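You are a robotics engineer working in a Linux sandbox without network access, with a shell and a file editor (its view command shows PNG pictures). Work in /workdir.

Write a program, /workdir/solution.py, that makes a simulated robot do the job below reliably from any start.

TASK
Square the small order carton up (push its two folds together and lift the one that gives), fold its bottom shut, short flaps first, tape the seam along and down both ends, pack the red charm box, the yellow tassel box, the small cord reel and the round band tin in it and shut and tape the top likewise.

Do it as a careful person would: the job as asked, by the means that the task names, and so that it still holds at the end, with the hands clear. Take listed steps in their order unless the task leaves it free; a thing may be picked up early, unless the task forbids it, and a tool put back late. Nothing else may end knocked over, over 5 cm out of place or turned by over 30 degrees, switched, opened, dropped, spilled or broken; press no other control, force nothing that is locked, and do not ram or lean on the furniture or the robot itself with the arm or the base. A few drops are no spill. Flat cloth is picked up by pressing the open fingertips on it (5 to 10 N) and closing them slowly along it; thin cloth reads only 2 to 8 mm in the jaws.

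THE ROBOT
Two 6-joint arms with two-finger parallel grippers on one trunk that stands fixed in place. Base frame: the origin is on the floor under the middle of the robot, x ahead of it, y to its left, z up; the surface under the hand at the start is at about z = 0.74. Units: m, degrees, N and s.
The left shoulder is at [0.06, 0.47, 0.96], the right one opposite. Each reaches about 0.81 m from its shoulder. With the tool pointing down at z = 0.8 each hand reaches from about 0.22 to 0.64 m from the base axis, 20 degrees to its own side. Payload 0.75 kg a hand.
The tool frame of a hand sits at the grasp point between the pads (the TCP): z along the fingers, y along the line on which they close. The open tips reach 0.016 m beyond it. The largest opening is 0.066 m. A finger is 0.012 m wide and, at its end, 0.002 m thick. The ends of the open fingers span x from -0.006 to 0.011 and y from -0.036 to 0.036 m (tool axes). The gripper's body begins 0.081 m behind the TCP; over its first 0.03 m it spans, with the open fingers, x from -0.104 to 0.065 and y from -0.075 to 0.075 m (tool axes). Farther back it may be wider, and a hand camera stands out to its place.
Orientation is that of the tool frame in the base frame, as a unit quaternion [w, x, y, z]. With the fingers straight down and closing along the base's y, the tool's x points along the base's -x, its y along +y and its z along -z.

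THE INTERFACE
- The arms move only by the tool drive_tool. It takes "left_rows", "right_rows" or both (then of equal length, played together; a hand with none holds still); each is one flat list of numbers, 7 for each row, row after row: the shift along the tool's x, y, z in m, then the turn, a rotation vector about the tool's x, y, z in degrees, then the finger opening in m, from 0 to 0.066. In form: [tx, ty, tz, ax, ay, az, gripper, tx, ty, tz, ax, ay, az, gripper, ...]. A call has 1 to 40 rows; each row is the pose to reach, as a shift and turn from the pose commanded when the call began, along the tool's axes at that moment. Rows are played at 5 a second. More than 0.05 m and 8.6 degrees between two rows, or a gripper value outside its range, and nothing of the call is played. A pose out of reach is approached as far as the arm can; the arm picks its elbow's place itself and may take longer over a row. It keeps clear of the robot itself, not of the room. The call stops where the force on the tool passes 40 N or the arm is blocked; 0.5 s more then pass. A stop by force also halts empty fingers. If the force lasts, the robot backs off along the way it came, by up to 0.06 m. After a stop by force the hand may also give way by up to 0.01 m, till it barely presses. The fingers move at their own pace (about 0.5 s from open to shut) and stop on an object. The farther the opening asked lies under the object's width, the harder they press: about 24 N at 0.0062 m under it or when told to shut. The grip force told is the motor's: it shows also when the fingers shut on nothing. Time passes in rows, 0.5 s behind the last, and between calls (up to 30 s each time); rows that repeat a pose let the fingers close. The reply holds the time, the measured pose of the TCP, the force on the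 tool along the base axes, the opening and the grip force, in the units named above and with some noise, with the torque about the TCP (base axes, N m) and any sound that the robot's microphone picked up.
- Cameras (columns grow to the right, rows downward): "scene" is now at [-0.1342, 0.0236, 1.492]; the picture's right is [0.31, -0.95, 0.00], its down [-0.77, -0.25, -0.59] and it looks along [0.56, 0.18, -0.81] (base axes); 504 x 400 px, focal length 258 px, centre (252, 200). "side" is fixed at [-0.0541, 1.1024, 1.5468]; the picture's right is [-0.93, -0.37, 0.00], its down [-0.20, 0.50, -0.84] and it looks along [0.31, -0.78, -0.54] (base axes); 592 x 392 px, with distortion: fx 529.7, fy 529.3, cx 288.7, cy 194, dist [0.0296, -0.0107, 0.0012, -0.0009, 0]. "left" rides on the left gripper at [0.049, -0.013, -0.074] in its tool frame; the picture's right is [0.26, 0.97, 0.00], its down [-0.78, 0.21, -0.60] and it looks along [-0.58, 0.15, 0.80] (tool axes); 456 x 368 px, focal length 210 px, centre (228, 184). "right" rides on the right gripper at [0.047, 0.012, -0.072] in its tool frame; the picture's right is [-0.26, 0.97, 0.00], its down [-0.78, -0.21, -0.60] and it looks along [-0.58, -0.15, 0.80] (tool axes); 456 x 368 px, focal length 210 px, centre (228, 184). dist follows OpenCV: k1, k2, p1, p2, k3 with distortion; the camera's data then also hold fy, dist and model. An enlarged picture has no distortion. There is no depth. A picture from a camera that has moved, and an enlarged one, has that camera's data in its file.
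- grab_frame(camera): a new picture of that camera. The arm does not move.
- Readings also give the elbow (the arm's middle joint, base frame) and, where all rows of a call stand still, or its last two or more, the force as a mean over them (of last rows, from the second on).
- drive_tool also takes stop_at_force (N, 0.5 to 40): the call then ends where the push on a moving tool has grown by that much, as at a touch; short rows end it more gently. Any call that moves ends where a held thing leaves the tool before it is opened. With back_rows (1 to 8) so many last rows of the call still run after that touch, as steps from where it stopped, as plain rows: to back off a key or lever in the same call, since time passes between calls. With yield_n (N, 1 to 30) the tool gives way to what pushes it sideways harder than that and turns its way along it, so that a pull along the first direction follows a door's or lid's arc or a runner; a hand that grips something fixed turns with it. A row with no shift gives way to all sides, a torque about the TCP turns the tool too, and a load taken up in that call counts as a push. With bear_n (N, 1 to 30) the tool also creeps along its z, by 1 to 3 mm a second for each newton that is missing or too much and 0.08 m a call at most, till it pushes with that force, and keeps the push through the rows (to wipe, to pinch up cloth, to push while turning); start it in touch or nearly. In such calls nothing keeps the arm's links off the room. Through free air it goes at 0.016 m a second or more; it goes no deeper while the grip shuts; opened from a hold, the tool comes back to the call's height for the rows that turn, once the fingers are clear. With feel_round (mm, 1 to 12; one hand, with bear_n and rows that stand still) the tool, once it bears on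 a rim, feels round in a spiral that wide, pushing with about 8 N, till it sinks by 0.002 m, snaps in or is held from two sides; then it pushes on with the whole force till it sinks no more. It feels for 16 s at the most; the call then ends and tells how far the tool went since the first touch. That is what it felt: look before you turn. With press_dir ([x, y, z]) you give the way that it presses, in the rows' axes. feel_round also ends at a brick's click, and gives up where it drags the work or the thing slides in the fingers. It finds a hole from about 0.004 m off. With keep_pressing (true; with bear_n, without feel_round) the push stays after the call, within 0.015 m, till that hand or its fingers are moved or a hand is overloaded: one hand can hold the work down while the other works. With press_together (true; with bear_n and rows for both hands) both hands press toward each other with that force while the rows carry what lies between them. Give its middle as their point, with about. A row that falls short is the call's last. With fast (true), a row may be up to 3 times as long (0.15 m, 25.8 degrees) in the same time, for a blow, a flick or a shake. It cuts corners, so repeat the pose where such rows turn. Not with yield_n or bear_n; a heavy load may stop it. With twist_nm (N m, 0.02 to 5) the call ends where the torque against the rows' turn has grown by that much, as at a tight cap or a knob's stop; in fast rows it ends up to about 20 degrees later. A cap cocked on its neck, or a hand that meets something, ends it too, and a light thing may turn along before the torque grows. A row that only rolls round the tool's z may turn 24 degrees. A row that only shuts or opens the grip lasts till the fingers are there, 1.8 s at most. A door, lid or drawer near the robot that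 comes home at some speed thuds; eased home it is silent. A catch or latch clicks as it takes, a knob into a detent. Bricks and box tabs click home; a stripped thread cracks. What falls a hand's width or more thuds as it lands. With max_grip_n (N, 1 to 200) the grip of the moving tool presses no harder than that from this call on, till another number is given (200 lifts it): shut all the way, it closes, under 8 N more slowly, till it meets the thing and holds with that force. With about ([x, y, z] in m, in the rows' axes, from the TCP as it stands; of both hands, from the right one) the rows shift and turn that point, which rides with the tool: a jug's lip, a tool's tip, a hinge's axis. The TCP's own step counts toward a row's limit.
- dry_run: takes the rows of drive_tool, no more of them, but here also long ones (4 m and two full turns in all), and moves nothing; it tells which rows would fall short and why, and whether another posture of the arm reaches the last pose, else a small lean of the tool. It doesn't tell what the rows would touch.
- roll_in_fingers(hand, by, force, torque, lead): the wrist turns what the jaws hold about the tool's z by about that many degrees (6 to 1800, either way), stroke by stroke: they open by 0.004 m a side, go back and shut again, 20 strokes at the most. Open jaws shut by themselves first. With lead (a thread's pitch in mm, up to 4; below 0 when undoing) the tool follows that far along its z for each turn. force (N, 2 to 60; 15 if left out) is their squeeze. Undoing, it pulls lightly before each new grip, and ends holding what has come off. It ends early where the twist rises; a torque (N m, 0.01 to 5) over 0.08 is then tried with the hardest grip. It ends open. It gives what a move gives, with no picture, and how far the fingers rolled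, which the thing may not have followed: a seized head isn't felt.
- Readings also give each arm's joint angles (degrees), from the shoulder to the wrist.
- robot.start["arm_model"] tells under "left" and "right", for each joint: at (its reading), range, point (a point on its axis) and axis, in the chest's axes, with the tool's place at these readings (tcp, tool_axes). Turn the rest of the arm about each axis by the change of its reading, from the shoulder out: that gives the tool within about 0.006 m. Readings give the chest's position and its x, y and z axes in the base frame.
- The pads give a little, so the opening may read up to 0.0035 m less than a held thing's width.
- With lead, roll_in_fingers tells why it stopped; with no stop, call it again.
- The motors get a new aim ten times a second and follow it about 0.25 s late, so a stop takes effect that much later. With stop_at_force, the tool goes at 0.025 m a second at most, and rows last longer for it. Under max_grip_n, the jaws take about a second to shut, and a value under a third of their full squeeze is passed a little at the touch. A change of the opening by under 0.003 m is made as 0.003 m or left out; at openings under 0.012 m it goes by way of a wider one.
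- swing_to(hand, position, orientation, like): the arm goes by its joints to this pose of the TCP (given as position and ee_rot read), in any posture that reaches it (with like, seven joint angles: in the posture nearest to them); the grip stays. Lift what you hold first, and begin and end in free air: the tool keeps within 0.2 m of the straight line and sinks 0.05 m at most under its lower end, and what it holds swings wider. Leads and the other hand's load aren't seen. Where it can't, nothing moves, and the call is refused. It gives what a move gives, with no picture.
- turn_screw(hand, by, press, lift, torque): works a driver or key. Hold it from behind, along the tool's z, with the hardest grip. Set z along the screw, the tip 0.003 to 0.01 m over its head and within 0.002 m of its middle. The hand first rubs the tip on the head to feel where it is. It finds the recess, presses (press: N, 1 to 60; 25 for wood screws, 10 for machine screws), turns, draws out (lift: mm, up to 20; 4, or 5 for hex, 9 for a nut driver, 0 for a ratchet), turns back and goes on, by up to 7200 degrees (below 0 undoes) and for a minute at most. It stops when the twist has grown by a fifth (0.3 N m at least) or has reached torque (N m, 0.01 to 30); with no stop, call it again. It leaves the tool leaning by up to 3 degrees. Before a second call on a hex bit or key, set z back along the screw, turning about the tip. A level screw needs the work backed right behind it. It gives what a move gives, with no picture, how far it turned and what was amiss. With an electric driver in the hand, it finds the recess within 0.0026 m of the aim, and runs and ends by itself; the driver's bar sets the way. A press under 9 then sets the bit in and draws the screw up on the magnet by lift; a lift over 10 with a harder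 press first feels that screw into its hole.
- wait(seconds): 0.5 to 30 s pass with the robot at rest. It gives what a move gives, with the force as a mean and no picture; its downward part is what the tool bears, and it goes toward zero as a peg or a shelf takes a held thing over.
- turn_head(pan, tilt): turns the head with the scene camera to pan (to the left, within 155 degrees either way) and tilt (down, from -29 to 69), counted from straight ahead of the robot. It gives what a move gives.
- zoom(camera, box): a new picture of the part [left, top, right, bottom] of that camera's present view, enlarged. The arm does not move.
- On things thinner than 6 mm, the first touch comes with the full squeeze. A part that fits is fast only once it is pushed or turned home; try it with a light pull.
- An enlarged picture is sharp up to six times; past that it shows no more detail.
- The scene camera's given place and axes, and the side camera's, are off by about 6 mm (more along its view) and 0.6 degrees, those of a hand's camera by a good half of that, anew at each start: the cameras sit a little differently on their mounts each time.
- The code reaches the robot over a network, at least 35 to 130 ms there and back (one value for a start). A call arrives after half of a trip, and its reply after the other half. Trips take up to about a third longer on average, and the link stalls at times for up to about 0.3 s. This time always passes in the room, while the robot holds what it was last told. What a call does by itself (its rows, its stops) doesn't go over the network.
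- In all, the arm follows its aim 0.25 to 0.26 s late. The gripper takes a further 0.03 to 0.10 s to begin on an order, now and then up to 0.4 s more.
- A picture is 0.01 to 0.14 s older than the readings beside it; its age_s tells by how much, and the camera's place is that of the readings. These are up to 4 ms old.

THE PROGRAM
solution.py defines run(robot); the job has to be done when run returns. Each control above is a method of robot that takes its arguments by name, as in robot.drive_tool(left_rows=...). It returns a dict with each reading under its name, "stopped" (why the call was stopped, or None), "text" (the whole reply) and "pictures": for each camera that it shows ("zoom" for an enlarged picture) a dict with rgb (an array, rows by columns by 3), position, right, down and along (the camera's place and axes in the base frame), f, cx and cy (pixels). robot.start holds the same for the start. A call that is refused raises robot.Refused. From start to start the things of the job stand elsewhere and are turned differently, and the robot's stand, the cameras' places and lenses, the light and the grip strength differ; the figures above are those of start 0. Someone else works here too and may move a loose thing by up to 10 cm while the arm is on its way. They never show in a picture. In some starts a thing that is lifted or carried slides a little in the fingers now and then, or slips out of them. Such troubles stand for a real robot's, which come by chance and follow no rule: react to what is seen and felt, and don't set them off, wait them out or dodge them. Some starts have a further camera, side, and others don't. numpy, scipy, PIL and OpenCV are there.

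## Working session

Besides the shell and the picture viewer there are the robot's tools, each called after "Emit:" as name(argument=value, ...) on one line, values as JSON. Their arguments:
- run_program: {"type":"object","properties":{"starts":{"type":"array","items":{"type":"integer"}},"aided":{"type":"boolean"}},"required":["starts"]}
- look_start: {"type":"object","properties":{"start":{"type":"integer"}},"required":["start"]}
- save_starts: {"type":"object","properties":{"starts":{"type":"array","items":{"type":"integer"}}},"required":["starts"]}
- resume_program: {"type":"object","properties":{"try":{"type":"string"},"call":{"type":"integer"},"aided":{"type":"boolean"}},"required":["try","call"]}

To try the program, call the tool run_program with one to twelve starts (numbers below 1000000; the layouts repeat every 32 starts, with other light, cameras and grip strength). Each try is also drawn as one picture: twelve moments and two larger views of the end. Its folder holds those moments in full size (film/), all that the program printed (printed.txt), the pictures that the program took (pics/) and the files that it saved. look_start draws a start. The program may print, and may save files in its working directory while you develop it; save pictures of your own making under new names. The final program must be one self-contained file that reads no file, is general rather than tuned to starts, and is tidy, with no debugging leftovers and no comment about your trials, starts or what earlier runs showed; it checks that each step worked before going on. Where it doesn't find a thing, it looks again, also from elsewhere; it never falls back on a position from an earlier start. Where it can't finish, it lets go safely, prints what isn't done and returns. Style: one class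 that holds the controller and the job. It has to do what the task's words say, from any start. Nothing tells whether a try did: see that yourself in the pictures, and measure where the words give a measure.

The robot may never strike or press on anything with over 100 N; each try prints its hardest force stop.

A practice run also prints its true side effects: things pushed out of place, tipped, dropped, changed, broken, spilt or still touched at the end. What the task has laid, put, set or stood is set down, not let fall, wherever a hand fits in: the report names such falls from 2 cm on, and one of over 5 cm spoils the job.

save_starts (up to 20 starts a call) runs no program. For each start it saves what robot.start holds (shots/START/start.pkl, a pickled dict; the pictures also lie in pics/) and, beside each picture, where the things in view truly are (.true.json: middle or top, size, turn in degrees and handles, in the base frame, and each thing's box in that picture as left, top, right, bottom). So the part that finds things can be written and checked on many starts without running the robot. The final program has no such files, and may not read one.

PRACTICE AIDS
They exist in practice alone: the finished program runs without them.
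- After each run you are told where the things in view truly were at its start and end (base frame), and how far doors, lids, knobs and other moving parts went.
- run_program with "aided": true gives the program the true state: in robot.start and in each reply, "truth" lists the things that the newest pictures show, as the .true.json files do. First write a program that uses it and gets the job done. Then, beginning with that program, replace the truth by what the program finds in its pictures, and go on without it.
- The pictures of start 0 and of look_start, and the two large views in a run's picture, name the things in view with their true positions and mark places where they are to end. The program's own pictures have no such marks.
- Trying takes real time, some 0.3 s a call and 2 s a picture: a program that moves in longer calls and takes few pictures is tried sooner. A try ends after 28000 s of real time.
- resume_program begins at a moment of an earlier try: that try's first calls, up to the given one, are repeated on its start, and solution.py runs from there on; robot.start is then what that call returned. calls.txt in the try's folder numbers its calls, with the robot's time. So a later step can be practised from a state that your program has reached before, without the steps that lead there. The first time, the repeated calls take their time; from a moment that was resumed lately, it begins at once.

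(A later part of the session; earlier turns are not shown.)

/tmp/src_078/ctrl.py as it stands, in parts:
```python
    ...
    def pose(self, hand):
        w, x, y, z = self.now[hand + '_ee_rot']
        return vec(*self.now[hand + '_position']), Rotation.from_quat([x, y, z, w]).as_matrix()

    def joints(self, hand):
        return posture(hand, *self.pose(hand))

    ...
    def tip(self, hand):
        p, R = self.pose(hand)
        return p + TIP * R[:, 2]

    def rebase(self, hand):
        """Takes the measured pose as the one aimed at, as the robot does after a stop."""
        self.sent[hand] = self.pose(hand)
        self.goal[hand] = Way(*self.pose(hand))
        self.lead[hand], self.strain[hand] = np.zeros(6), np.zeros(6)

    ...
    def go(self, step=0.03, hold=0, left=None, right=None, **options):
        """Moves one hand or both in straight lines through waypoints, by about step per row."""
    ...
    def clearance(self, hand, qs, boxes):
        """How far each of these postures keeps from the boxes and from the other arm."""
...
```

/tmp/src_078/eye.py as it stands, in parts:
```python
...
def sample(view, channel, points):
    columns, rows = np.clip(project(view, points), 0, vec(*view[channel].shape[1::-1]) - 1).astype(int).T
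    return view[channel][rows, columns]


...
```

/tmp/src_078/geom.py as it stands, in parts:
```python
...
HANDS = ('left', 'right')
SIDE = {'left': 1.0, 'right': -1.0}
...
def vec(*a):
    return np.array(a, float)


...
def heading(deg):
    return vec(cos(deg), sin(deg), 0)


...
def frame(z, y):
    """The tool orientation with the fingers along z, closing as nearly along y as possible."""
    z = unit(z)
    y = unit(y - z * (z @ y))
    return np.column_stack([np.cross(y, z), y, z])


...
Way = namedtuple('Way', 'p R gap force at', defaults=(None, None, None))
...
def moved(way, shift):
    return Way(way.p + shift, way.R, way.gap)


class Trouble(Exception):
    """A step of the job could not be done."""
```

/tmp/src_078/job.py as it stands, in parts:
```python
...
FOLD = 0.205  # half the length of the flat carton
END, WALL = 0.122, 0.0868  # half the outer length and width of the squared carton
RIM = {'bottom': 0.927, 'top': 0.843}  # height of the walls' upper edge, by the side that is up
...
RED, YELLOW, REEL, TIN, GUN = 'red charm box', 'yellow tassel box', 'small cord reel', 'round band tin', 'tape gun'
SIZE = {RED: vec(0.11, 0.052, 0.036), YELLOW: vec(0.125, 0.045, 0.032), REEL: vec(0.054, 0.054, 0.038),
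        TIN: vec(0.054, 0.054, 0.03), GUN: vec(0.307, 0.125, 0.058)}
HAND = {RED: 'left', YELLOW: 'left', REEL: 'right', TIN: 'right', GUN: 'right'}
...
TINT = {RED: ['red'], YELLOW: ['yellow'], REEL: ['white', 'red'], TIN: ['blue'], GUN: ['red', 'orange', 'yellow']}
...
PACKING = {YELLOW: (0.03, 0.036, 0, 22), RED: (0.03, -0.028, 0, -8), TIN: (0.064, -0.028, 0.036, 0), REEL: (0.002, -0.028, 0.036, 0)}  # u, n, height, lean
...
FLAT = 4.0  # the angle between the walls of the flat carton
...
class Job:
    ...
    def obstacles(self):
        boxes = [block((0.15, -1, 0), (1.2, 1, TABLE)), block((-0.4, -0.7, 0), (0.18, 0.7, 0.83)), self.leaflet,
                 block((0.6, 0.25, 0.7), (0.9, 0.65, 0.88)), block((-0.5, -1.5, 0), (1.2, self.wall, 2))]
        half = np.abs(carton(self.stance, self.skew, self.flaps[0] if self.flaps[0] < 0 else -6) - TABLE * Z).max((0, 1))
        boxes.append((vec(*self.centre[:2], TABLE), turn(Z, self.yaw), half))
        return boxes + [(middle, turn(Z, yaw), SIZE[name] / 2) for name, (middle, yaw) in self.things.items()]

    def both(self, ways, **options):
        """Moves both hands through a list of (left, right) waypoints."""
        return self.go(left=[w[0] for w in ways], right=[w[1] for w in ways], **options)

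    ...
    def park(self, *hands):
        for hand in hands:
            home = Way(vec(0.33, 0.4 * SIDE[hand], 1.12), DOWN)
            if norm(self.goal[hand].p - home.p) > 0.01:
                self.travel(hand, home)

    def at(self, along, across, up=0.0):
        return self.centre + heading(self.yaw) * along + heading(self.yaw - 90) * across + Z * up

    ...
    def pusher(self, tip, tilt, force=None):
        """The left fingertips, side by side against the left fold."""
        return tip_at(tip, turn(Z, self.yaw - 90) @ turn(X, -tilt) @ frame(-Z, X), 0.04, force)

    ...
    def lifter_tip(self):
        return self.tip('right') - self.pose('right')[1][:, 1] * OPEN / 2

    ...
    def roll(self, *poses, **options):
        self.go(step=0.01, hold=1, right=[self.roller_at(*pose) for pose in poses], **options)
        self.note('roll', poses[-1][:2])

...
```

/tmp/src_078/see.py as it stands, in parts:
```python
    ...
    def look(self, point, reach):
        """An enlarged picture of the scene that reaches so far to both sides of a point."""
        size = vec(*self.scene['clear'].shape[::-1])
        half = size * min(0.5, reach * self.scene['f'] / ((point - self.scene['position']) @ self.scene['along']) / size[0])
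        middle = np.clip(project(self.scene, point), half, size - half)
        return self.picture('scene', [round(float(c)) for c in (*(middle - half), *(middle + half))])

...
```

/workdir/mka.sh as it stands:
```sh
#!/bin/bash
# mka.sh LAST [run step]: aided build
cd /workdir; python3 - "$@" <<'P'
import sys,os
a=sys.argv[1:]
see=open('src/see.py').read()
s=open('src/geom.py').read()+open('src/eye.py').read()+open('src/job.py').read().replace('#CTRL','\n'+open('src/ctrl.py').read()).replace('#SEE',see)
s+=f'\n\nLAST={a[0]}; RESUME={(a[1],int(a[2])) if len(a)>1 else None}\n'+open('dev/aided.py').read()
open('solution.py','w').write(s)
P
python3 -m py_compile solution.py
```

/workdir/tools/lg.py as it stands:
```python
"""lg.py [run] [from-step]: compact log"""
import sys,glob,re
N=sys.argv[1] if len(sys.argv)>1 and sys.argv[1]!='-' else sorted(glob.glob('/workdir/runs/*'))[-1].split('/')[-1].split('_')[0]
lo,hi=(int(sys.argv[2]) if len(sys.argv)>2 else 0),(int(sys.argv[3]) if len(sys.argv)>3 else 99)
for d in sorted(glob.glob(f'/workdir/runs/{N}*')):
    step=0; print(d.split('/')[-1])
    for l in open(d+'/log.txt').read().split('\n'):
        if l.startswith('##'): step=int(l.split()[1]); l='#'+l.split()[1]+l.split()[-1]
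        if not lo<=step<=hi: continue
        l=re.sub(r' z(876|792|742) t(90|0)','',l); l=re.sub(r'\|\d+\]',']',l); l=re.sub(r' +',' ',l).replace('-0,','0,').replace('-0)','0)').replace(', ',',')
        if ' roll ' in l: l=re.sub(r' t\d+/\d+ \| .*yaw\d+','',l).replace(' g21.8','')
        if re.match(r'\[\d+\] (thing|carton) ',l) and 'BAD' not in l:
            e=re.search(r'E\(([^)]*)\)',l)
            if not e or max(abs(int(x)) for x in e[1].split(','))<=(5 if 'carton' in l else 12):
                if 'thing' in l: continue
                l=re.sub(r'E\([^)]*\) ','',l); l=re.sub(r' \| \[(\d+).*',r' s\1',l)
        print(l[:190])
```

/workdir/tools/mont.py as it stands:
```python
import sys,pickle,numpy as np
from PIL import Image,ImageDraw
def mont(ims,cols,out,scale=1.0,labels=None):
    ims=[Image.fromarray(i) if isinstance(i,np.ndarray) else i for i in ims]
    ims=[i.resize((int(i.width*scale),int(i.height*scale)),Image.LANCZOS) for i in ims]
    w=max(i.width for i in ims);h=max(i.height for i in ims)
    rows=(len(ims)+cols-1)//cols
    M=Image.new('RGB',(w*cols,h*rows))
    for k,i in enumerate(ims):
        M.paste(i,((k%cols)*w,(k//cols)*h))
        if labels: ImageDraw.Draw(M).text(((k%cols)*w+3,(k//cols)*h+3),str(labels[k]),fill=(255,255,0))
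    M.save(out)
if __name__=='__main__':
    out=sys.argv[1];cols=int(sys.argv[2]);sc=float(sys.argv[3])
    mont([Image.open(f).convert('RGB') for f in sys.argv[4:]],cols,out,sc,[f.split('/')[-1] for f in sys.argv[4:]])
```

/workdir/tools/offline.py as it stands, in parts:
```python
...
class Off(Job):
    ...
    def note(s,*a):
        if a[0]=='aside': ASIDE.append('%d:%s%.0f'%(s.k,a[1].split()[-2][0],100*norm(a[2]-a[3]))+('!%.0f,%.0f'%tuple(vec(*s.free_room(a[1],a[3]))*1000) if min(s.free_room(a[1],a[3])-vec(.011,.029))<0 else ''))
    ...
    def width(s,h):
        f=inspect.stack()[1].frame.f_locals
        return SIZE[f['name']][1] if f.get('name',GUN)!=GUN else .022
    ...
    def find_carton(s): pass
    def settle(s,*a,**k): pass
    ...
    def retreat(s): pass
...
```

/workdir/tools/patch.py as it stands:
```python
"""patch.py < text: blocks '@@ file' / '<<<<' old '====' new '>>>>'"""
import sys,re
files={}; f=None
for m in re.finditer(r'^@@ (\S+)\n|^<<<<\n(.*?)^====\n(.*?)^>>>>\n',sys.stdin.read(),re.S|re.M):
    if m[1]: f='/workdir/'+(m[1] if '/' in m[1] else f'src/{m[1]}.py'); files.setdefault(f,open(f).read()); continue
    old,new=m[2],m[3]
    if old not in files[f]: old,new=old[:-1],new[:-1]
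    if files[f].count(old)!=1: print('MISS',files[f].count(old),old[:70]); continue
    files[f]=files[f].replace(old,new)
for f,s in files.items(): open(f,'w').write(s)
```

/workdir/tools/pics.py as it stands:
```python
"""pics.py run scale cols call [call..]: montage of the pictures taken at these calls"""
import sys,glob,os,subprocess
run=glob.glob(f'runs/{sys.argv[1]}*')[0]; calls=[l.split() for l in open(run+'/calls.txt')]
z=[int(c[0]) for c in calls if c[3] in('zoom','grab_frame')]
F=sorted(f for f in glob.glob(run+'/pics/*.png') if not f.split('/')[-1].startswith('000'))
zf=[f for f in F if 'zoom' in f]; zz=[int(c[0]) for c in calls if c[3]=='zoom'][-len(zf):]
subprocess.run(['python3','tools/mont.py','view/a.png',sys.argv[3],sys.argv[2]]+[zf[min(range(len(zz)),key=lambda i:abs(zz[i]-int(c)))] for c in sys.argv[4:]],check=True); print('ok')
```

```bash
cd /workdir && python3 tools/patch.py <<'P'
@@ job
<<<<
return self.pusher(self.at(FOLD + 0.02, 0, up), 16),
====
return self.pusher(self.at(FOLD + 0.02, 0, up), 12),
>>>>
<<<<
        u = heading(self.yaw)
        self.both([[self.goal[hand]._replace(force=-SIDE[hand] * push * u - 5 * Z, at=self.tip(hand)) for hand in HANDS] for push in range(2, 20, 2)], hold=3)
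====
        u, yaw = heading(self.yaw), self.yaw
        fence, ram = self.goal['left']._replace(at=self.tip('left')), moved(self.goal['right'], 0.04 * u)._replace(at=self.lifter_tip() + 0.04 * u)
        self.both([(fence._replace(force=-push * u - 7 * Z), ram._replace(force=push * u - 3 * Z)) for push in range(0, 14, 2)], step=0.005, hold=3)
>>>>
<<<<
push = min(20, 3.4 /
====
push = min(22 + self.failures, 3.4 /
>>>>
<<<<
np.interp(angle, [48, 85], [16, 42]), -push * across * u + Z * np.interp(angle, [30, 44], [-3, 0])),
====
np.interp(angle, [30, 48, 85], [12, 16, 42]), -push * across * u + Z * np.interp(angle, [17, 44], [-7, 0])),
>>>>
<<<<
        for angles in ((6, 12, 17, 22), (30, 37, 44, 50, 56), (63, 70), (78, 85), (85,), (85,)):
====
        def open_by(*angles):
            """Returns by how much the hands stay farther apart than they should."""
>>>>
<<<<
            more = np.clip(more + 170 * lag * (angles[0] > 25), -1.5, 7)
====
            return lag

        open_by(0.1, 0.2, 0.5, 1, 2, 4, 8, 12, 17, 22)
        lag = open_by(30, 37, 44, 50, 56)
        self.centre = left - 0.185 * u
        if self.sight_carton([(yaw, 56), (yaw, FLAT)]) and self.skew < 35:
            raise Trouble('the fold did not give')
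        self.yaw = yaw
        for angles in ((63, 70), (78, 85), (85,), (85,)):
            more = np.clip(more + 170 * lag, -1.5, 7)
            lag = open_by(*angles)
>>>>
<<<<
        self.pressing = False
        for hand in HANDS:
            self.rebase(hand)
            p, R = self.pose(hand)
            if self.held[hand] and self.width(hand) < 0.01:
                self.things[self.held[hand].name], self.held[hand] = self.held[hand].place, None
            if self.clearance(hand, self.joints(hand), self.obstacles())[0] < 0.02:
                back = 0.1 * Z if self.held[hand] else 0.03 * Z - 0.06 * R[:, 2]
                self.go(step=0.015, **{hand: Way(p + back, R)})
====
        self.pressing, ways = False, {}
        for hand in HANDS:
            p, R = self.pose(hand)
            if self.clearance(hand, self.joints(hand), self.obstacles())[0] < 0.02:
                ways[hand] = Way(p, R), Way(p + (0.1 * Z if self.held[hand] else 0.03 * Z - 0.06 * R[:, 2]), R)
        if ways:
            self.go(step=0.015, **ways)
>>>>
<<<<
                return step()
====
                if self.failures:
                    self.retreat()
                if self.failures and self.things:
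                    self.find_carton()
                return step()
>>>>
<<<<
                    raise
                self.retreat()
                if self.things:
                    self.find_carton()
====
                    raise
>>>>
<<<<
    def check_hold(self, hand):
        name = self.held[hand].name
        if abs(self.width(hand) - (0.022 if name == GUN else SIZE[name][1])) > 0.006:
            raise Trouble(f'the {name} is not in the hand')

====
>>>>
<<<<
Way(way.p + lift * Z, way.R)})
        self.check_hold(hand)
====
Way(way.p + lift * Z, way.R)})
        if self.width(hand) > GIRTH[name] + 0.006:
            raise Trouble(f'the {name} sits askew in the hand')
>>>>
<<<<
GRASP_HEIGHT = 0.027
====
GIRTH = {RED: 0.052, YELLOW: 0.045, REEL: 0.054, TIN: 0.054, GUN: 0.022}  # where the fingers take it
GRASP_HEIGHT = 0.027
>>>>
<<<<
TIN: (0.064, -0.028, 0.036, 0), REEL: (0.002, -0.028, 0.036, 0)}
====
TIN: (0.06, 0.016, 0.035, 14), REEL: (0.0, -0.028, 0.036, 0)}
>>>>
<<<<
on top of the red one."""
        hand, (along, across, base, lean) = HAND[name], PACKING[name]
====
on top of them."""
        hand, (along, across, base, lean) = HAND[name], PACKING[name]
        if self.failures and self.lies_inside(name):
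            self.things.pop(name, None)
            return
>>>>
<<<<
- R @ self.miss[hand] * (1, 1, 0), R)
====
- R @ self.miss[hand] * (0.6, 0.6, 0), R)
>>>>
<<<<
        self.check_hold(hand)
        self.settle(hand)
====
        self.settle(hand)
>>>>
<<<<
        self.go(step=0.015, **{hand: [moved(way, 0.04 * Z), above]})
====
        self.go(step=0.015, **{hand: [moved(way, 0.04 * Z), above]})
        self.park(hand)
        if not self.lies_inside(name):
            raise Trouble(f'the {name} is not to be seen in the carton')

    def lies_inside(self, name):
        """Whether a thing's colour shows through the carton's open top."""
        opening = [self.at(along, across) for along in np.arange(-0.108, 0.11, 0.004) for across in np.arange(-0.08, 0.06, 0.004)]
        shown = sample(self.look(self.centre, 0.2), TINT[name][0], np.array(opening)).sum()
        self.note('taped', [shown])
        return shown > 20
>>>>
<<<<
        self.roll((side * (END + 0.012), heights[0], lean, force))
====
        self.roll(*[(side * (END + 0.004), heights[0], lean)] * 2, (side * (END + 0.012), heights[0], lean, force))
>>>>
<<<<
(-0.06, 0))
====
(-0.06, -0.008))
>>>>
<<<<
            tilt = 6 if self.flaps[2] else 62
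            return vec(*centre[:2], RIM[self.stance] - 0.02) - heading(yaw - 90) * 0.02,
====
            tilt, nearer = (14, 0.01) if self.flaps[2] else (62, 0.02)
            return vec(*centre[:2], RIM[self.stance] - 0.02) - heading(yaw - 90) * nearer,
>>>>
<<<<
- 2 * END - 0.008) > 0.025:
====
- 2 * END - 0.01) > 0.028:
>>>>
@@ ctrl
<<<<
            if reply['stopped']:
                for h in tracks:
                    self.rebase(h)
                if 'held thing' in reply['stopped'] and not any(self.held[h] for h in tracks):
                    return False
                raise Trouble(reply['stopped'].split(';')[0])
        return True
====
                if reply['stopped']:
                    self.rebase(h)
            why = (reply['stopped'] or '').split(';')[0]
            for h in tracks:
                self.check_hold(h, 'held thing' in why and f'{h} hand' in why)
            if 'held thing' in why:
                return False
            if why:
                raise Trouble(why)
        return True

    def check_hold(self, hand, gone=False):
        """Gives a thing up for lost if it has left the hand; it is then looked for from where it was taken."""
        if self.held[hand]:
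            name, _, place = self.held[hand]
            if gone or self.width(hand) < GIRTH[name] - 0.008:
                self.things[name], self.held[hand], self.gap[hand] = place, None, self.width(hand)
                raise Trouble(f'the {name} is not in the hand')
>>>>
@@ tools/offline.py
<<<<
        f=inspect.stack()[1].frame.f_locals
        return SIZE[f['name']][1] if f.get('name',GUN)!=GUN else .022
====
        return GIRTH[s.held[h].name]
    def lies_inside(s,n): return True
>>>>
<<<<
    def sight_carton(s,*a): return True
====
    def sight_carton(s,*a): return not a
>>>>
<<<<
Way(g.p-.02*Z-SIDE[h]*.013*heading(s.yaw),g.R)
====
Way(g.p-.02*Z-(h=='left')*.02*heading(s.yaw),g.R)
>>>>
P
sed -n 60,80p tools/offline.py | cut -c1-220; timeout 500 python3 tools/offline.py 0 3 11 13 2>&1 | cut -c1-200 | tail -30
```

```text
    for (tag,h),rows in j.log.items():
        o=out.setdefault((tag,h),{})
        def put(key,v):
            if key not in o or v<o[key][0]: o[key]=(v,k)
        for q,gap,load,things,qo in rows[::2]+rows[-1:]:
            d=np.minimum(q-LOWEST,HIGHEST-q); put('q%d'%(d.argmin()+1),d.min()) if d.min()>=3 or not put('q%d'%(d.argmin()+1),d.min()) else 0; o.setdefault('_',{}).setdefault('q%d'%(d.argmin()+1),{})[round(d.min(),6),k]=
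            p,R=forward(h,q)
            if not hasattr(j,'P'): j.P={g:np.vstack([v[::2] for n,v in parts(g,.05).items() if n!='fing']) for g in HANDS}
            C=p+j.P[h]@R.T; c,r=arm_shape(h,q,np.array(load+[[0,0,-.2,.035]]))
            oc,orr=arm_shape(OTHER[h],qo,hand_shape(.03)); mc,mr=arm_shape(h,q,np.vstack([hand_shape(gap)]+load))
            if 'lay_tape' in tag: put('arms',1000*(np.linalg.norm(mc[0][:,None]-oc[0],axis=-1)-orr-mr[:,None]).min())
            for n,b in list(FIX.items())+[('leaf',j.leaflet)]+[(n.split()[-2][:4],(m,turn(Z,y),SIZE[n]/2)) for n,(m,y) in things.items()]:
                put(n,1000*min(box_distance(C,b).min(),(box_distance(c[0],b)-r)[(len(load) if n=='table' else 0):].min()))
print(*ASIDE)
for k,v in ERR.items(): print(k,len(v),v[:2])
for (tag,h),o in out.items():
    Q=o.pop('_'); bad=' '.join('%s=%.0f(%d)'%(n,v,k) +(str(Q[n][round(v,6),k].round().astype(int).tolist()).replace(' ','') if n[0]=='q' else '') for n,(v,k) in o.items() if v<(1 if n[0]=='q' else 12))
    if bad: print(tag,h[0],bad)
0 TROUBLE the fingertips missed the folds ['square'] lying
3 TROUBLE the fingertips missed the folds ['square'] lying
11 TROUBLE the fingertips missed the folds ['square'] lying
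13 TROUBLE the fingertips missed the folds ['square'] lying
0:b5 0:c23 3:b14 11:c3 11:c3 13:c3 13:b24
l:put_down r plat=2(0)
l:square r q6=-1(11)[39,27,120,-42,24,173]
```

```bash
cd /workdir && sed -i "s/-(h=='left')\*.02\*heading(s.yaw)//" tools/offline.py && timeout 500 python3 tools/offline.py 0 3 11 13 2>&1 | cut -c1-200 | tail -30; ./mka.sh 99
```

```text
0:b5 0:c23 3:b14 11:c3 11:c3 13:c3 13:b24
l:put_down r plat=2(0)
l:square l tass=4(11)
l:square r q6=-1(11)[39,27,120,-42,24,173]
b:slide/t r leaf=10(13)
b:slide r leaf=6(13)
b:lay_tape/t r leaf=-4(13)
b:lay_tape r arms=-1(0) leaf=-25(13)
b:turn_over l char=-5(11)
b:turn_over r tape=-1(0)
t:turn_over l char=-9(11)
t:turn_over r tape=8(0)
t:pick r plat=4(0) tape=-41(13)
t:slide r leaf=2(13)
t:fold_far_flap/t r leaf=8(13)
t:lay_tape/t r leaf=-12(13)
t:lay_tape r arms=-1(0) leaf=-25(13)
```

Emit:
run_program(starts=[18,4,7,11,13], aided=true)

```text
start 18: the program ran to its end; ended at 823 s after 497 calls; force stops 0; side effects: none; picture: runs/079_start18/film.png
truly, at the start (base frame, m): red charm box middle [0.323, 0.231, 0.758], turned 165.0 degrees; small order carton inside top [0.31, 0.041, 0.828], turned -80.0 degrees; yellow tassel box middle [0.596, 0.168, 0.756], turned -22.0 degrees; small cord reel middle [0.355, -0.274, 0.759], turned -73.0 degrees; round band tin middle [0.478, -0.267, 0.755], turned 123.0 degrees; small order carton left top flap middle [0.436, 0.099, 0.749], turned to 0.0 degrees (shut 90.0, open 0.0); small order carton back wall middle [0.383, -0.118, 0.752], turned to 178.0 degrees (shut 90.0, open 0.0); small order carton left wall middle [0.348, 0.084, 0.749], turned to 2.0 degrees (shut 90.0, open 0.0); small order carton back bottom flap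 middle [0.29, -0.134, 0.752], turned to 0.0 degrees (shut 90.0, open 0.0); small order carton right wall middle [0.389, -0.153, 0.745], turned to 2.0 degrees (shut 90.0, open 0.0); small order carton right bottom flap middle [0.3, -0.168, 0.745], turned to -0.0 degrees (shut 90.0, open 0.0); small order carton front top flap middle [0.446, 0.065, 0.742], turned to 0.0 degrees (shut 90.0, open 0.0); small order carton back top flap middle [0.475, -0.102, 0.752], turned to 0.0 degrees (shut 90.0, open 0.0); small order carton left bottom flap middle [0.259, 0.068, 0.749], turned to 0.0 degrees (shut 90.0, open 0.0); small order carton right top flap middle [0.477, -0.137, 0.745], turned to -0.0 degrees (shut 90.0, open 0.0); small order carton front bottom flap middle [0.261, 0.033, 0.742], turned to 0.0 degrees (shut 90.0, open 0.0)
truly, at the end (base frame, m): small order carton middle [0.339, -0.165, 0.876], turned -32.0 degrees; red charm box middle [0.305, 0.258, 0.758], turned 165.0 degrees; small order carton inside top [0.385, -0.092, 0.921], turned -32.0 degrees; yellow tassel box middle [0.596, 0.168, 0.756], turned -22.0 degrees; small cord reel middle [0.348, -0.3, 0.759], turned -104.0 degrees; round band tin middle [0.495, -0.283, 0.755], turned 106.0 degrees; small order carton front bottom flap middle [0.362, -0.129, 0.927], turned to 90.5 degrees (shut 90.0, open 0.0); small order carton right bottom flap middle [0.453, -0.134, 0.919], turned to 96.2 degrees (shut 90.0, open 0.0); small order carton right wall middle [0.489, -0.157, 0.876], turned to 89.1 degrees (shut 90.0, open 0.0); small order carton back bottom flap middle [0.411, -0.056, 0.927], turned to 90.5 degrees (shut 90.0, open 0.0); small order carton left bottom flap middle [0.319, -0.051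, 0.919], turned to 95.9 degrees (shut 90.0, open 0.0); small order carton front top flap middle [0.34, -0.164, 0.783], turned to 2.0 degrees (shut 90.0, open 0.0); red tape gun middle [0.564, -0.44, 0.769], turned 7.0 degrees; small order carton right top flap middle [0.489, -0.158, 0.787], turned to -0.0 degrees (shut 90.0, open 0.0)
truly, parts that move: small order carton left top flap turns from 90 (shut) to 0 (open) degrees: 0 at the start, 0 to 0 on the way, 0 at the end; small order carton back wall turns from 90 (shut) to 0 (open) degrees: 178 at the start, 45 to 178 on the way, 90.9 at the end; small order carton left wall turns from 90 (shut) to 0 (open) degrees: 2 at the start, 2 to 135 on the way, 89.1 at the end; small order carton back bottom flap turns from 90 (shut) to 0 (open) degrees: 0 at the start, 0 to 90.7 on the way, 90.5 at the end; small order carton right wall turns from 90 (shut) to 0 (open) degrees: 2 at the start, 2 to 135 on the way, 89.1 at the end; small order carton right bottom flap turns from 90 (shut) to 0 (open) degrees: -0 at the start, -0 to 149.8 on the way, 96.2 at the end; small order carton front top flap turns from 90 (shut) to 0 (open) degrees: 0 at the start, -0.4 to 4.8 on the way, 2 at the end; small order carton back top flap turns from 90 (shut) to 0 (open) degrees: 0 at the start, -3.8 to 1.4 on the way, -0.6 at the end

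start 4: the program ran to its end; ended at 206 s after 150 calls; force stops 4, the hardest at 47 N; side effects: none; picture: runs/079_start4/film.png
truly, at the start (base frame, m): red charm box middle [0.31, 0.366, 0.758], turned 0.0 degrees; small order carton inside top [0.259, 0.149, 0.828], turned -82.0 degrees; yellow tassel box middle [0.541, 0.374, 0.756], turned -102.0 degrees; small cord reel middle [0.362, -0.2, 0.759], turned 77.0 degrees; round band tin middle [0.509, -0.179, 0.755], turned -79.0 degrees; small order carton back wall middle [0.325, -0.014, 0.752], turned to 178.0 degrees (shut 90.0, open 0.0); small order carton back bottom flap middle [0.232, -0.026, 0.752], turned to 0.0 degrees (shut 90.0, open 0.0); small order carton right wall middle [0.33, -0.049, 0.745], turned to 2.0 degrees (shut 90.0, open 0.0); small order carton right bottom flap middle [0.241, -0.061, 0.745], turned to -0.0 degrees (shut 90.0, open 0.0); small order carton left wall middle [0.298, 0.189, 0.749], turned to 2.0 degrees (shut 90.0, open 0.0); small order carton left top flap middle [0.387, 0.201, 0.749], turned to 0.0 degrees (shut 90.0, open 0.0); small order carton back top flap middle [0.418, -0.001, 0.752], turned to 0.0 degrees (shut 90.0, open 0.0); small order carton right top flap middle [0.419, -0.037, 0.745], turned to -0.0 degrees (shut 90.0, open 0.0); small order carton left bottom flap middle [0.209, 0.177, 0.749], turned to 0.0 degrees (shut 90.0, open 0.0); small order carton front top flap middle [0.396, 0.167, 0.742], turned to 0.0 degrees (shut 90.0, open 0.0); small order carton front bottom flap middle [0.21, 0.142, 0.742], turned to 0.0 degrees (shut 90.0, open 0.0)
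truly, at the end (base frame, m): small order carton middle [0.303, 0.154, 0.742], turned -82.0 degrees; red charm box middle [0.31, 0.366, 0.758], turned 0.0 degrees; small order carton inside top [0.259, 0.149, 0.828], turned -82.0 degrees; yellow tassel box middle [0.541, 0.374, 0.756], turned -102.0 degrees; small cord reel middle [0.359, -0.485, 0.759], turned 92.0 degrees; round band tin middle [0.569, -0.193, 0.755], turned -97.0 degrees; small order carton left wall middle [0.298, 0.189, 0.749], turned to 2.0 degrees (shut 90.0, open 0.0); small order carton right wall middle [0.33, -0.049, 0.745], turned to 2.0 degrees (shut 90.0, open 0.0); small order carton right top flap middle [0.419, -0.037, 0.745], turned to -0.0 degrees (shut 90.0, open 0.0); small order carton left top flap middle [0.387, 0.201, 0.749], turned to 0.0 degrees (shut 90.0, open 0.0); small order carton left bottom flap middle [0.209, 0.177, 0.749], turned to 0.0 degrees (shut 90.0, open 0.0); small order carton back wall middle [0.325, -0.014, 0.752], turned to 178.0 degrees (shut 90.0, open 0.0); small order carton right bottom flap middle [0.241, -0.061, 0.745], turned to -0.0 degrees (shut 90.0, open 0.0); small order carton back top flap middle [0.418, -0.001, 0.752], turned to 0.0 degrees (shut 90.0, open 0.0); small order carton front top flap middle [0.396, 0.167, 0.742], turned to 0.0 degrees (shut 90.0, open 0.0); small order carton front bottom flap middle [0.21, 0.142, 0.742], turned to 0.0 degrees (shut 90.0, open 0.0)
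truly, parts that move: small order carton back wall turns from 90 (shut) to 0 (open) degrees: 178 at the start, 178 to 178 on the way, 178 at the end; small order carton back bottom flap turns from 90 (shut) to 0 (open) degrees: 0 at the start, 0 to 0 on the way, 0 at the end; small order carton right wall turns from 90 (shut) to 0 (open) degrees: 2 at the start, 2 to 2 on the way, 2 at the end; small order carton right bottom flap turns from 90 (shut) to 0 (open) degrees: -0 at the start, -0 to -0 on the way, -0 at the end; small order carton left wall turns from 90 (shut) to 0 (open) degrees: 2 at the start, 2 to 2 on the way, 2 at the end; small order carton left top flap turns from 90 (shut) to 0 (open) degrees: 0 at the start, 0 to 0 on the way, 0 at the end; small order carton back top flap turns from 90 (shut) to 0 (open) degrees: 0 at the start, 0 to 0 on the way, 0 at the end; small order carton right top flap turns from 90 (shut) to 0 (open) degrees: -0 at the start, -0 to -0 on the way, -0 at the end

start 7: the program ran to its end; ended at 325 s after 169 calls; force stops 0; side effects: none; picture: runs/079_start7/film.png
truly, at the start (base frame, m): small order carton middle [0.389, 0.004, 0.742], turned -74.0 degrees; red charm box middle [0.346, 0.265, 0.758], turned 111.0 degrees; small order carton inside top [0.347, -0.008, 0.828], turned -74.0 degrees; yellow tassel box middle [0.56, 0.217, 0.756], turned 19.0 degrees; small cord reel middle [0.323, -0.343, 0.759], turned -85.0 degrees; round band tin middle [0.443, -0.345, 0.755], turned -13.0 degrees; small order carton back bottom flap middle [0.347, -0.185, 0.752], turned to 0.0 degrees (shut 90.0, open 0.0); small order carton left wall middle [0.38, 0.038, 0.749], turned to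 2.0 degrees (shut 90.0, open 0.0); small order carton left bottom flap middle [0.293, 0.013, 0.749], turned to 0.0 degrees (shut 90.0, open 0.0); small order carton back wall middle [0.437, -0.159, 0.752], turned to 178.0 degrees (shut 90.0, open 0.0); small order carton left top flap middle [0.466, 0.063, 0.749], turned to 0.0 degrees (shut 90.0, open 0.0); small order carton front bottom flap middle [0.299, -0.022, 0.742], turned to 0.0 degrees (shut 90.0, open 0.0); small order carton front top flap middle [0.479, 0.03, 0.742], turned to 0.0 degrees (shut 90.0, open 0.0); small order carton back top flap middle [0.527, -0.133, 0.752], turned to 0.0 degrees (shut 90.0, open 0.0); carton leaflet middle [0.71, -0.103, 0.873], turned -86.0 degrees
truly, at the end (base frame, m): small order carton middle [0.375, 0.014, 0.876], turned -60.0 degrees; red charm box middle [0.346, 0.265, 0.758], turned 111.0 degrees; yellow tassel box middle [0.563, 0.219, 0.756], turned 20.0 degrees; small cord reel middle [0.323, -0.343, 0.759], turned -85.0 degrees; round band tin middle [0.422, -0.349, 0.755], turned -74.0 degrees; small order carton front bottom flap middle [0.379, 0.016, 0.97], turned to 6.1 degrees (shut 90.0, open 0.0); small order carton left bottom flap middle [0.412, 0.122, 0.922], turned to 91.9 degrees (shut 90.0, open 0.0); small order carton back bottom flap middle [0.529, 0.095, 0.97], turned to 0.0 degrees (shut 90.0, open 0.0); small order carton left wall middle [0.392, 0.16, 0.876], turned to 88.1 degrees (shut 90.0, open 0.0); small order carton back wall middle [0.529, 0.095, 0.876], turned to 91.9 degrees (shut 90.0, open 0.0); small order carton right bottom flap middle [0.493, -0.015, 0.935], turned to 74.7 degrees (shut 90.0, open 0.0); small order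 carton front top flap middle [0.376, 0.014, 0.783], turned to 1.4 degrees (shut 90.0, open 0.0); small order carton left top flap middle [0.392, 0.16, 0.787], turned to -0.1 degrees (shut 90.0, open 0.0); small order carton back top flap middle [0.529, 0.095, 0.783], turned to 0.4 degrees (shut 90.0, open 0.0); small order carton right top flap middle [0.512, -0.052, 0.787], turned to 0.1 degrees (shut 90.0, open 0.0); white yarn cone middle [0.707, 0.4, 0.807], turned 90.0 degrees
truly, parts that move: small order carton back bottom flap turns from 90 (shut) to 0 (open) degrees: 0 at the start, -0.1 to 0.2 on the way, 0 at the end; small order carton left wall turns from 90 (shut) to 0 (open) degrees: 2 at the start, 2 to 135 on the way, 88.1 at the end; small order carton left bottom flap turns from 90 (shut) to 0 (open) degrees: 0 at the start, 0 to 150.5 on the way, 91.9 at the end; small order carton back wall turns from 90 (shut) to 0 (open) degrees: 178 at the start, 45 to 178 on the way, 91.9 at the end; small order carton left top flap turns from 90 (shut) to 0 (open) degrees: 0 at the start, -0.1 to 0 on the way, -0.1 at the end; small order carton front bottom flap turns from 90 (shut) to 0 (open) degrees: 0 at the start, 0 to 6.8 on the way, 6.1 at the end; small order carton front top flap turns from 90 (shut) to 0 (open) degrees: 0 at the start, -4 to 1.6 on the way, 1.4 at the end; small order carton back top flap turns from 90 (shut) to 0 (open) degrees: 0 at the start, -3.1 to 1.3 on the way, 0.4 at the end

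start 11: the program ran to its end; ended at 916 s after 519 calls; force stops 3, the hardest at 45 N; side effects: none; picture: runs/079_start11/film.png
truly, at the start (base frame, m): small order carton middle [0.491, 0.002, 0.742], turned -112.0 degrees; red charm box middle [0.395, 0.205, 0.758], turned 5.0 degrees; small order carton inside top [0.449, 0.019, 0.828], turned -112.0 degrees; yellow tassel box middle [0.531, 0.279, 0.756], turned -41.0 degrees; small cord reel middle [0.365, -0.31, 0.759], turned 94.0 degrees; round band tin middle [0.586, -0.314, 0.755], turned 77.0 degrees; small order carton back wall middle [0.426, -0.155, 0.752], turned to 178.0 degrees (shut 90.0, open 0.0); small order carton back bottom flap middle [0.339, -0.119, 0.752], turned to 0.0 degrees (shut 90.0, open 0.0); small order carton back top flap middle [0.513, -0.19, 0.752], turned to 0.0 degrees (shut 90.0, open 0.0); small order carton left bottom flap middle [0.421, 0.069, 0.749], turned to 0.0 degrees (shut 90.0, open 0.0); small order carton front bottom flap middle [0.404, 0.038, 0.742], turned to 0.0 degrees (shut 90.0, open 0.0); small order carton left wall middle [0.504, 0.035, 0.749], turned to 2.0 degrees (shut 90.0, open 0.0); small order carton front top flap middle [0.577, -0.033, 0.742], turned to 0.0 degrees (shut 90.0, open 0.0); small order carton left top flap middle [0.587, 0.001, 0.749], turned to 0.0 degrees (shut 90.0, open 0.0); red tape gun middle [0.532, -0.528, 0.769], turned -6.0 degrees
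truly, at the end (base frame, m): small order carton middle [0.342, -0.158, 0.876], turned -32.0 degrees; red charm box middle [0.394, 0.243, 0.758], turned 13.0 degrees; small order carton inside top [0.389, -0.085, 0.921], turned -32.0 degrees; yellow tassel box middle [0.531, 0.279, 0.756], turned -41.0 degrees; small cord reel middle [0.35, -0.343, 0.759], turned 90.0 degrees; round band tin middle [0.586, -0.314, 0.755], turned 77.0 degrees; small order carton front bottom flap middle [0.366, -0.122, 0.927], turned to 90.4 degrees (shut 90.0, open 0.0); small order carton right bottom flap middle [0.459, -0.127, 0.919], turned to 95.7 degrees (shut 90.0, open 0.0); small order carton back bottom flap middle [0.417, -0.051, 0.927], turned to 90.5 degrees (shut 90.0, open 0.0); small order carton left bottom flap middle [0.324, -0.045, 0.918], turned to 97.5 degrees (shut 90.0, open 0.0); small order carton front top flap middle [0.343, -0.157, 0.783], turned to 1.6 degrees (shut 90.0, open 0.0); red tape gun middle [0.539, -0.506, 0.769], turned 11.0 degrees
truly, parts that move: small order carton back wall turns from 90 (shut) to 0 (open) degrees: 178 at the start, 45 to 178 on the way, 91.9 at the end; small order carton back bottom flap turns from 90 (shut) to 0 (open) degrees: 0 at the start, -0.7 to 90.5 on the way, 90.5 at the end; small order carton back top flap turns from 90 (shut) to 0 (open) degrees: 0 at the start, -3.9 to 1.9 on the way, -0.1 at the end; small order carton left bottom flap turns from 90 (shut) to 0 (open) degrees: 0 at the start, 0 to 159.9 on the way, 97.5 at the end; small order carton front bottom flap turns from 90 (shut) to 0 (open) degrees: 0 at the start, 0 to 90.6 on the way, 90.4 at the end; small order carton left wall turns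 from 90 (shut) to 0 (open) degrees: 2 at the start, 2 to 135 on the way, 88.1 at the end; small order carton front top flap turns from 90 (shut) to 0 (open) degrees: 0 at the start, -1 to 5.2 on the way, 1.6 at the end; small order carton left top flap turns from 90 (shut) to 0 (open) degrees: 0 at the start, 0 to 0 on the way, 0 at the end

start 13: the program ran to its end; ended at 1087 s after 634 calls; force stops 0; side effects: none; picture: runs/079_start13/film.png
truly, at the start (base frame, m): small order carton middle [0.39, 0.114, 0.742], turned -79.0 degrees; red charm box middle [0.389, 0.304, 0.758], turned 25.0 degrees; small order carton inside top [0.346, 0.105, 0.828], turned -79.0 degrees; yellow tassel box middle [0.441, 0.459, 0.756], turned -27.0 degrees; small cord reel middle [0.359, -0.315, 0.759], turned -93.0 degrees; round band tin middle [0.447, -0.239, 0.755], turned -118.0 degrees; small order carton back bottom flap middle [0.332, -0.071, 0.752], turned to 0.0 degrees (shut 90.0, open 0.0); small order carton back wall middle [0.424, -0.052, 0.752], turned to 178.0 degrees (shut 90.0, open 0.0); small order carton front bottom flap middle [0.298, 0.096, 0.742], turned to 0.0 degrees (shut 90.0, open 0.0); small order carton left bottom flap middle [0.295, 0.131, 0.749], turned to 0.0 degrees (shut 90.0, open 0.0); small order carton left wall middle [0.383, 0.149, 0.749], turned to 2.0 degrees (shut 90.0, open 0.0); small order carton left top flap middle [0.471, 0.166, 0.749], turned to 0.0 degrees (shut 90.0, open 0.0); small order carton back top flap middle [0.516, -0.034, 0.752], turned to 0.0 degrees (shut 90.0, open 0.0); small order carton front top flap middle [0.482, 0.133, 0.742], turned to 0.0 degrees (shut 90.0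, open 0.0)
truly, at the end (base frame, m): small order carton middle [0.43, -0.037, 0.792], turned -42.0 degrees; red charm box middle [0.355, -0.088, 0.764], turned -30.0 degrees; small order carton inside top [0.372, -0.101, 0.748], turned -42.0 degrees; yellow tassel box middle [0.4, -0.046, 0.763], turned 140.0 degrees; small cord reel middle [0.393, -0.076, 0.8], turned 57.0 degrees; round band tin middle [0.351, -0.023, 0.794], turned -113.0 degrees; small order carton back top flap middle [0.344, -0.136, 0.843], turned to 90.2 degrees (shut 90.0, open 0.0); small order carton right top flap middle [0.431, -0.155, 0.835], turned to 95.7 degrees (shut 90.0, open 0.0); red tape gun middle [0.462, -0.45, 0.769], turned -25.0 degrees; small order carton back wall middle [0.315, -0.168, 0.792], turned to 90.9 degrees (shut 90.0, open 0.0); small order carton right wall middle [0.463, -0.184, 0.792], turned to 89.1 degrees (shut 90.0, open 0.0); small order carton front top flap middle [0.401, -0.069, 0.843], turned to 90.1 degrees (shut 90.0, open 0.0)
truly, parts that move: small order carton back bottom flap turns from 90 (shut) to 0 (open) degrees: 0 at the start, 0 to 90.3 on the way, 90 at the end; small order carton back wall turns from 90 (shut) to 0 (open) degrees: 178 at the start, 45 to 178 on the way, 90.9 at the end; small order carton front bottom flap turns from 90 (shut) to 0 (open) degrees: 0 at the start, 0 to 90.4 on the way, 90 at the end; small order carton left bottom flap turns from 90 (shut) to 0 (open) degrees: 0 at the start, 0 to 151.5 on the way, 89.7 at the end; small order carton left wall turns from 90 (shut) to 0 (open) degrees: 2 at the start, 2 to 135 on the way, 89.1 at the end; small order carton left top flap turns from 90 (shut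) to 0 (open) degrees: 0 at the start, 0 to 95.8 on the way, 89.9 at the end; small order carton back top flap turns from 90 (shut) to 0 (open) degrees: 0 at the start, -73.5 to 90.4 on the way, 90.2 at the end; small order carton front top flap turns from 90 (shut) to 0 (open) degrees: 0 at the start, -6.6 to 90.4 on the way, 90.1 at the end
```

```bash
cd /workdir; python3 tools/sum.py 079 | cut -c1-230
```

```text
079_start11 edge 0.28 ac ac 
  2@75 TEXT 84 right hand OOR(row 12: joint 6 at its end (1 is at the shoulder); short by 0.0 
  2@75 STOP 86 in row 5 (right hand): limit at 45 N  r-13,-32,-0 F-1,0,7 
  2@75 STOP 103 in row 6 (right hand): limit at 43 N  r-9,-29,0 F-2,-1,8 
  2@75 STOP 120 in row 4 (right hand): limit at 45 N  r-13,-33,-0 F-3,-1,8 2:w81 3:w88 4:L106,R106,w88 6:F53,L98,N53,R96,w88 
  7@223 !TROUBLE the tape does not run down the far end 
  7@223 !TROUBLE the tape does not run down the far end 
  7@223 !TROUBLE the tape does not run down the far end 
  7@223 !TROUBLE the tape does not run down the far end 
  7@223 FAILED RuntimeError('dev stop') ['attempt:631', 'note:1441'] END 7@223 
079_start13 edge 0.23 ac 
  1@37 !TROUBLE the red charm box is not in the hand ac ab ac <1@37 [105] thing cor BAD100% > 2:w79 3:w88 4:L92,R91,w88 6:F53,L92,N53,R91,w88 9:N-42,w88 
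  12@393 !TROUBLE the round band tin is not in the hand <14@462 465 BAD8% E(-3,-3,1) wall88 L-0 R0 F1 N-42 d(3,3) yaw94 | [89, -43, 0]> 14:L82,N-42,R97,w88 16:F48,L88,N51,R96,w89 
  17@508 !TROUBLE the tape gun does not lie in the hand as it should END 17@508 inside  tassel(20,42,-80) charm(26,-34,-78) band(67,16,-49) t12 cord(14,-23,-42)
079_start18 edge 0.22 ac ab ac 2:w81 <3@135 149 3% E(-16,1,-1) wall80 L-0 R-0 F0 pitch-11 d(8,-12) yaw106 z882 t90 | [98, 0, -2]> 3:w90 4:L96,R91,w88 6:F53,L96,N53,R91,w89 
  7@202 !TROUBLE the tape does not cover the seam and the near end 
  7@202 !TROUBLE the tape does not cover the seam and the near end 
  7@202 !TROUBLE the tape does not cover the seam and the near end 
  7@202 !TROUBLE the tape does not cover the seam and the near end 
  7@202 FAILED RuntimeError('dev stop') ['attempt:631', 'note:1441'] END 7@202 
079_start4 edge 0.22 ab ac 
  2@84 STOP 94 in row 5 (right hand): limit at 45 N  r5,-38,-0 F-3,-3,8 
  2@84 STOP 113 in row 5 (right hand): limit at 44 N  r5,-37,0 F-3,-1,7 
  2@84 STOP 131 in row 5 (right hand): limit at 44 N  r5,-37,0 F-3,-3,9 
  2@84 STOP 149 in row 6 (right hand): limit at 47 N  r6,-37,0 F-4,-3,9 
  2@84 FAILED RuntimeError('dev stop') ['attempt:631', 'note:1441'] END 2@84 
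079_start7 edge 0.23 ab 2:w82 3:w91 4:L92,R75,w88 
  5@123 !TROUBLE the near flap did not fold 
  5@123 !TROUBLE the near flap did not fold 
  5@123 !TROUBLE the near flap did not fold 
  5@123 !TROUBLE the near flap did not fold 
  5@123 FAILED RuntimeError('dev stop') ['attempt:631', 'note:1441'] END 5@123 
```

```bash
cd /workdir && python3 tools/lg.py 079_start7 4 4 | cut -c1-170; python3 tools/lg.py 079_start11 7 7 | cut -c1-150 | head -42;  python3 tools/lg.py 079_start18 7 7 | grep -E "taped|roller"
```

```text
079_start7
#4@110
[113] carton 1% wall91 L0 R-0 F0 N1 d(0,-2) yaw97 s89
[115] shorts in : L e(7,4,5) F(-1,2,5) g66 R e(7,-7,5) F(0,-2,5) g66 | wall91 L77 R81 F0 N1 d(1,-8) yaw97
 STOP 116 in row 7 (right hand): the held thing left the tool r3,-4,4 F1,1,1
 STOP 118 in row 4 (left hand): the held thing left the tool l-2,-2,8 F0,-1,2
[120] shorts bent : L e(0,-1,8) F(0,0,1) g19 R e(10,-2,25) F(-2,-2,7) g21 | wall87 L150 R125 F0 N1 d(2,-6) yaw100
[123] carton 1% wall88 R75 L92 F0 N1 d(1,-6) yaw100 s91
079_start11
#7@223
[227] tent : L e(0,0,5) F(0,0,16) g46 R e(-1,-1,2) F(1,2,-1) g0 | wall88 L98 F90 N90 R96 d(3,-1) yaw147
[238] at tape: L e(0,0,5) F(0,-1,16) g46 R e(0,0,0) F(-1,0,1) g44 gunyaw-5/-6.0 tool4
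[241] gripped tape: L e(0,0,5) F(1,-1,16) g46 R e(0,-1,0) F(-5,0,4) g23 gunyaw-5/-3.0 tool4
[243] carton 2% wall88 L98 F90 N90 R96 d(3,-1) yaw147 s91
 route -16,7,109,18,44,151 -23,-14,93,20,59,54 27,19,54,16,70,-32
 roller [4,-4,-2] [0,1,1] 0.09
 gun centre off -4,0,-1
[253] roll -134,-60 read(-115,9,-50) F(-4,-2,-5) g23.4 gun(-6,5,-1) rip
[255] roll -115,-8 read(-95,3,6) F(-4,-3,-2) g25.5 gun(-7,8,-1)
[257] roll -106,36 read(-113,-6,37) F(-4,5,-2) g22.0 gun(1,0,3) snap
[261] roll -106,8 read(-104,3,13) F(-1,1,-3) g22.0 gun(1,0,2)
[263] roll -25,8 read(-26,6,9) F(-2,3,4) g22.0 gun(1,1,3) rip,rip,rip
[268] roll 126,8 read(114,8,7) F(-2,-3,4) g22.0 gun(1,5,5) rip,rip,rip,rip
[270] roll 150,-30 read(166,4,-35) F(0,1,-3) g22.0 gun(4,4,3)
[275] roll 134,-30 read(121,2,-10) F(2,-2,-4) g24.1 gun(6,-3,5) rip
[277] roll 121,-65 read(113,4,-38) F(8,1,-1) g25.5 gun(5,-7,12) snap
[279] roll 155,25 read(155,0,36) F(1,1,-5) g24.1 gun(6,-5,11)
[282] roll 130,100 read(128,-1,119) F(0,-1,-6) g23.4 gun(6,-3,8)
 route 81,18,46,-33,84,9 39,-24,70,-41,97,88 -16,7,109,18,44,151
[291] carton 3% N90 R96 F90 L98 d(0,-1) yaw147 s91
 taped [46,45,43,41,39,35,29,22,15,14,46,45,40]
 taped [5,6]
!TROUBLE the tape does not run down the far end
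[296] carton 3% N90 R96 F90 L98 d(1,0) yaw147 s90
[302] tent : L e(-4,2,5) F(-1,0,13) g46 | wall88 L98 F90 N90 R96 d(0,-1) yaw147
[312] at tape: L e(-4,2,5) F(0,0,11) g46 R e(-2,0,1) F(-2,0,0) g44 gunyaw4/4.0 tool7
[315] gripped tape: L e(-3,2,5) F(0,-1,11) g45 R e(-1,0,1) F(-6,0,4) g22 gunyaw4/4.0 tool7
[317] carton 2% wall88 L98 F90 N90 R96 d(0,-1) yaw147 s91
 route -14,7,110,15,43,150 -11,-25,105,-1,45,70 27,19,54,16,70,-32
 roller [2,-3,-4] [1,1,1] 0.1
 gun centre off 1,1,-3
[327] roll -134,-60 read(-114,12,-47) F(-4,-3,-7) g23.4 gun(-1,5,-3)
[329] roll -114,-8 read(-98,0,8) F(-5,-3,-4) g25.9 gun(-3,9,-2)
[331] roll -106,36 read(-116,-7,39) F(-3,4,-2) g22.0 gun(5,-1,1)
[334] roll -106,8 read(-104,5,14) F(-2,2,4) g22.0 gun(4,0,2) rip
[336] roll -25,8 read(-26,4,15) F(-3,3,3) g22.0 gun(5,1,2) rip,rip
[341] roll 126,8 read(100,11,11) F(-2,-2,5) g22.0 gun(5,5,5) rip,rip,rip
[343] roll 150,-30 read(158,7,-10) F(-2,-1,-4) g22.0 gun(8,3,2)
[348] roll 134,-30 read(121,3,-13) F(3,-3,-6) g25.2 gun(10,-6,7) snap,rip
[350] roll 121,-65 read(117,4,-41) F(8,3,-1) g25.5 gun(8,-7,13) snap
 roller [-2,-1,-10] [4,3,-1] 0.07
 taped [14,4,4,45,44,43,39,2,3,3,3,4,3]
 roller [-1,-3,-10] [4,3,-0] 0.07
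 taped [17,6,4,45,44,42,39,3,3,3,2,3,4]
 roller [1,-3,-9] [4,2,-0] 0.06
 taped [14,46,45,44,43,43,39,3,2,3,3,4,4]
 roller [-1,-3,-10] [4,3,1] 0.07
 taped [13,46,46,44,44,41,39,4,3,3,3,3,3]
```

```bash
cd /workdir && python3 tools/lg.py 079_start18 7 7 | cut -c1-150 | sed -n 8,22p; python3 tools/lg.py 079_start13 7 7 | cut -c1-150 | grep -E "roll|taped"; python3 tools/pics.py 079_start11 0.75 3 253 255 291
```

```text
 roller [-2,-1,-10] [4,3,-1] 0.07
 gun centre off -10,-1,-1
[236] roll -134,-60 read(-123,7,-49) F(-6,-3,-6) g24.4 gun(-15,4,-2) z877 t90 rip
[238] roll -123,-8 read(-63,13,9) F(1,-1,-5) gun(-10,-2,1) snap
[240] roll -106,36 read(-111,-1,39) F(-3,4,-2) gun(-7,-2,2)
[243] roll -106,8 read(-103,0,9) F(0,1,-3) gun(-7,-2,1)
[245] roll -25,8 read(-25,3,2) F(-2,3,4) gun(-7,-2,4) rip,snap,rip
[250] roll 126,8 read(124,3,1) F(-1,-2,-4) gun(-1,0,9) rip rip,rip
[252] roll 150,-30 read(145,3,-7) F(0,0,-3) gun(5,-2,8)
[257] roll 134,-30 read(117,2,-24) F(2,-3,-5) g23.1 gun(8,-6,10) snap
[259] roll 117,-65 read(112,4,-50) F(11,1,2) g25.2 gun(7,-11,15)
[261] roll 155,25 read(158,-2,21) F(2,1,-6) g23.1 gun(9,-6,7)
[264] roll 130,100 read(135,-2,100) F(1,1,-5) g22.9 gun(4,-4,6)
 route 82,13,54,-35,82,13 84,-4,52,-36,100,3 24,-20,87,-30,66,87 -2,-5,115,11,47,159 -2,6,111,12,41,157
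[273] carton 2% N90 R96 F90 L96 d(-1,0) yaw146 s91
 roller [-6,1,-15] [4,2,1] 0.05
[252] roll -134,-60 read(-118,3,-56) F(-5,-4,-5) g23.0 gun(-6,3,-3)
[254] roll -118,-8 read(-115,-5,-12) F(-9,2,-7) g23.4 gun(-7,2,-3) z877 t90 rip
[256] roll -106,36 read(-108,-3,34) F(-1,4,-2) g21.9 gun(-6,-3,-4) z877 t90 rip
[260] roll -106,8 read(-105,4,16) F(-1,1,2) g21.9 gun(-5,-3,-3) rip
[262] roll -25,8 read(-26,6,15) F(-1,3,3) g21.9 gun(-6,-6,-5) rip,rip
[267] roll 126,8 read(125,-3,-1) F(-1,-3,-4) g21.9 gun(-9,-14,-3) rip,rip,rip,rip
[269] roll 150,-30 read(149,9,-20) F(0,1,-4) g21.7 gun(-5,-12,-2)
[274] roll 134,-30 read(116,1,-19) F(0,-3,-5) g22.0 gun(-5,-13,-2)
[276] roll 116,-65 read(104,4,-53) F(7,1,-1) g23.2 gun(-3,-19,0) rip
[278] roll 155,25 read(157,-4,24) F(1,1,-5) g22.6 gun(-3,-14,-5)
[281] roll 130,100 read(135,-4,105) F(2,3,-2) g22.4 gun(0,-14,-5) snap
 taped [47,46,46,45,44,42,39,33,28,20,46,46,45]
 taped [47,46]
ok
```

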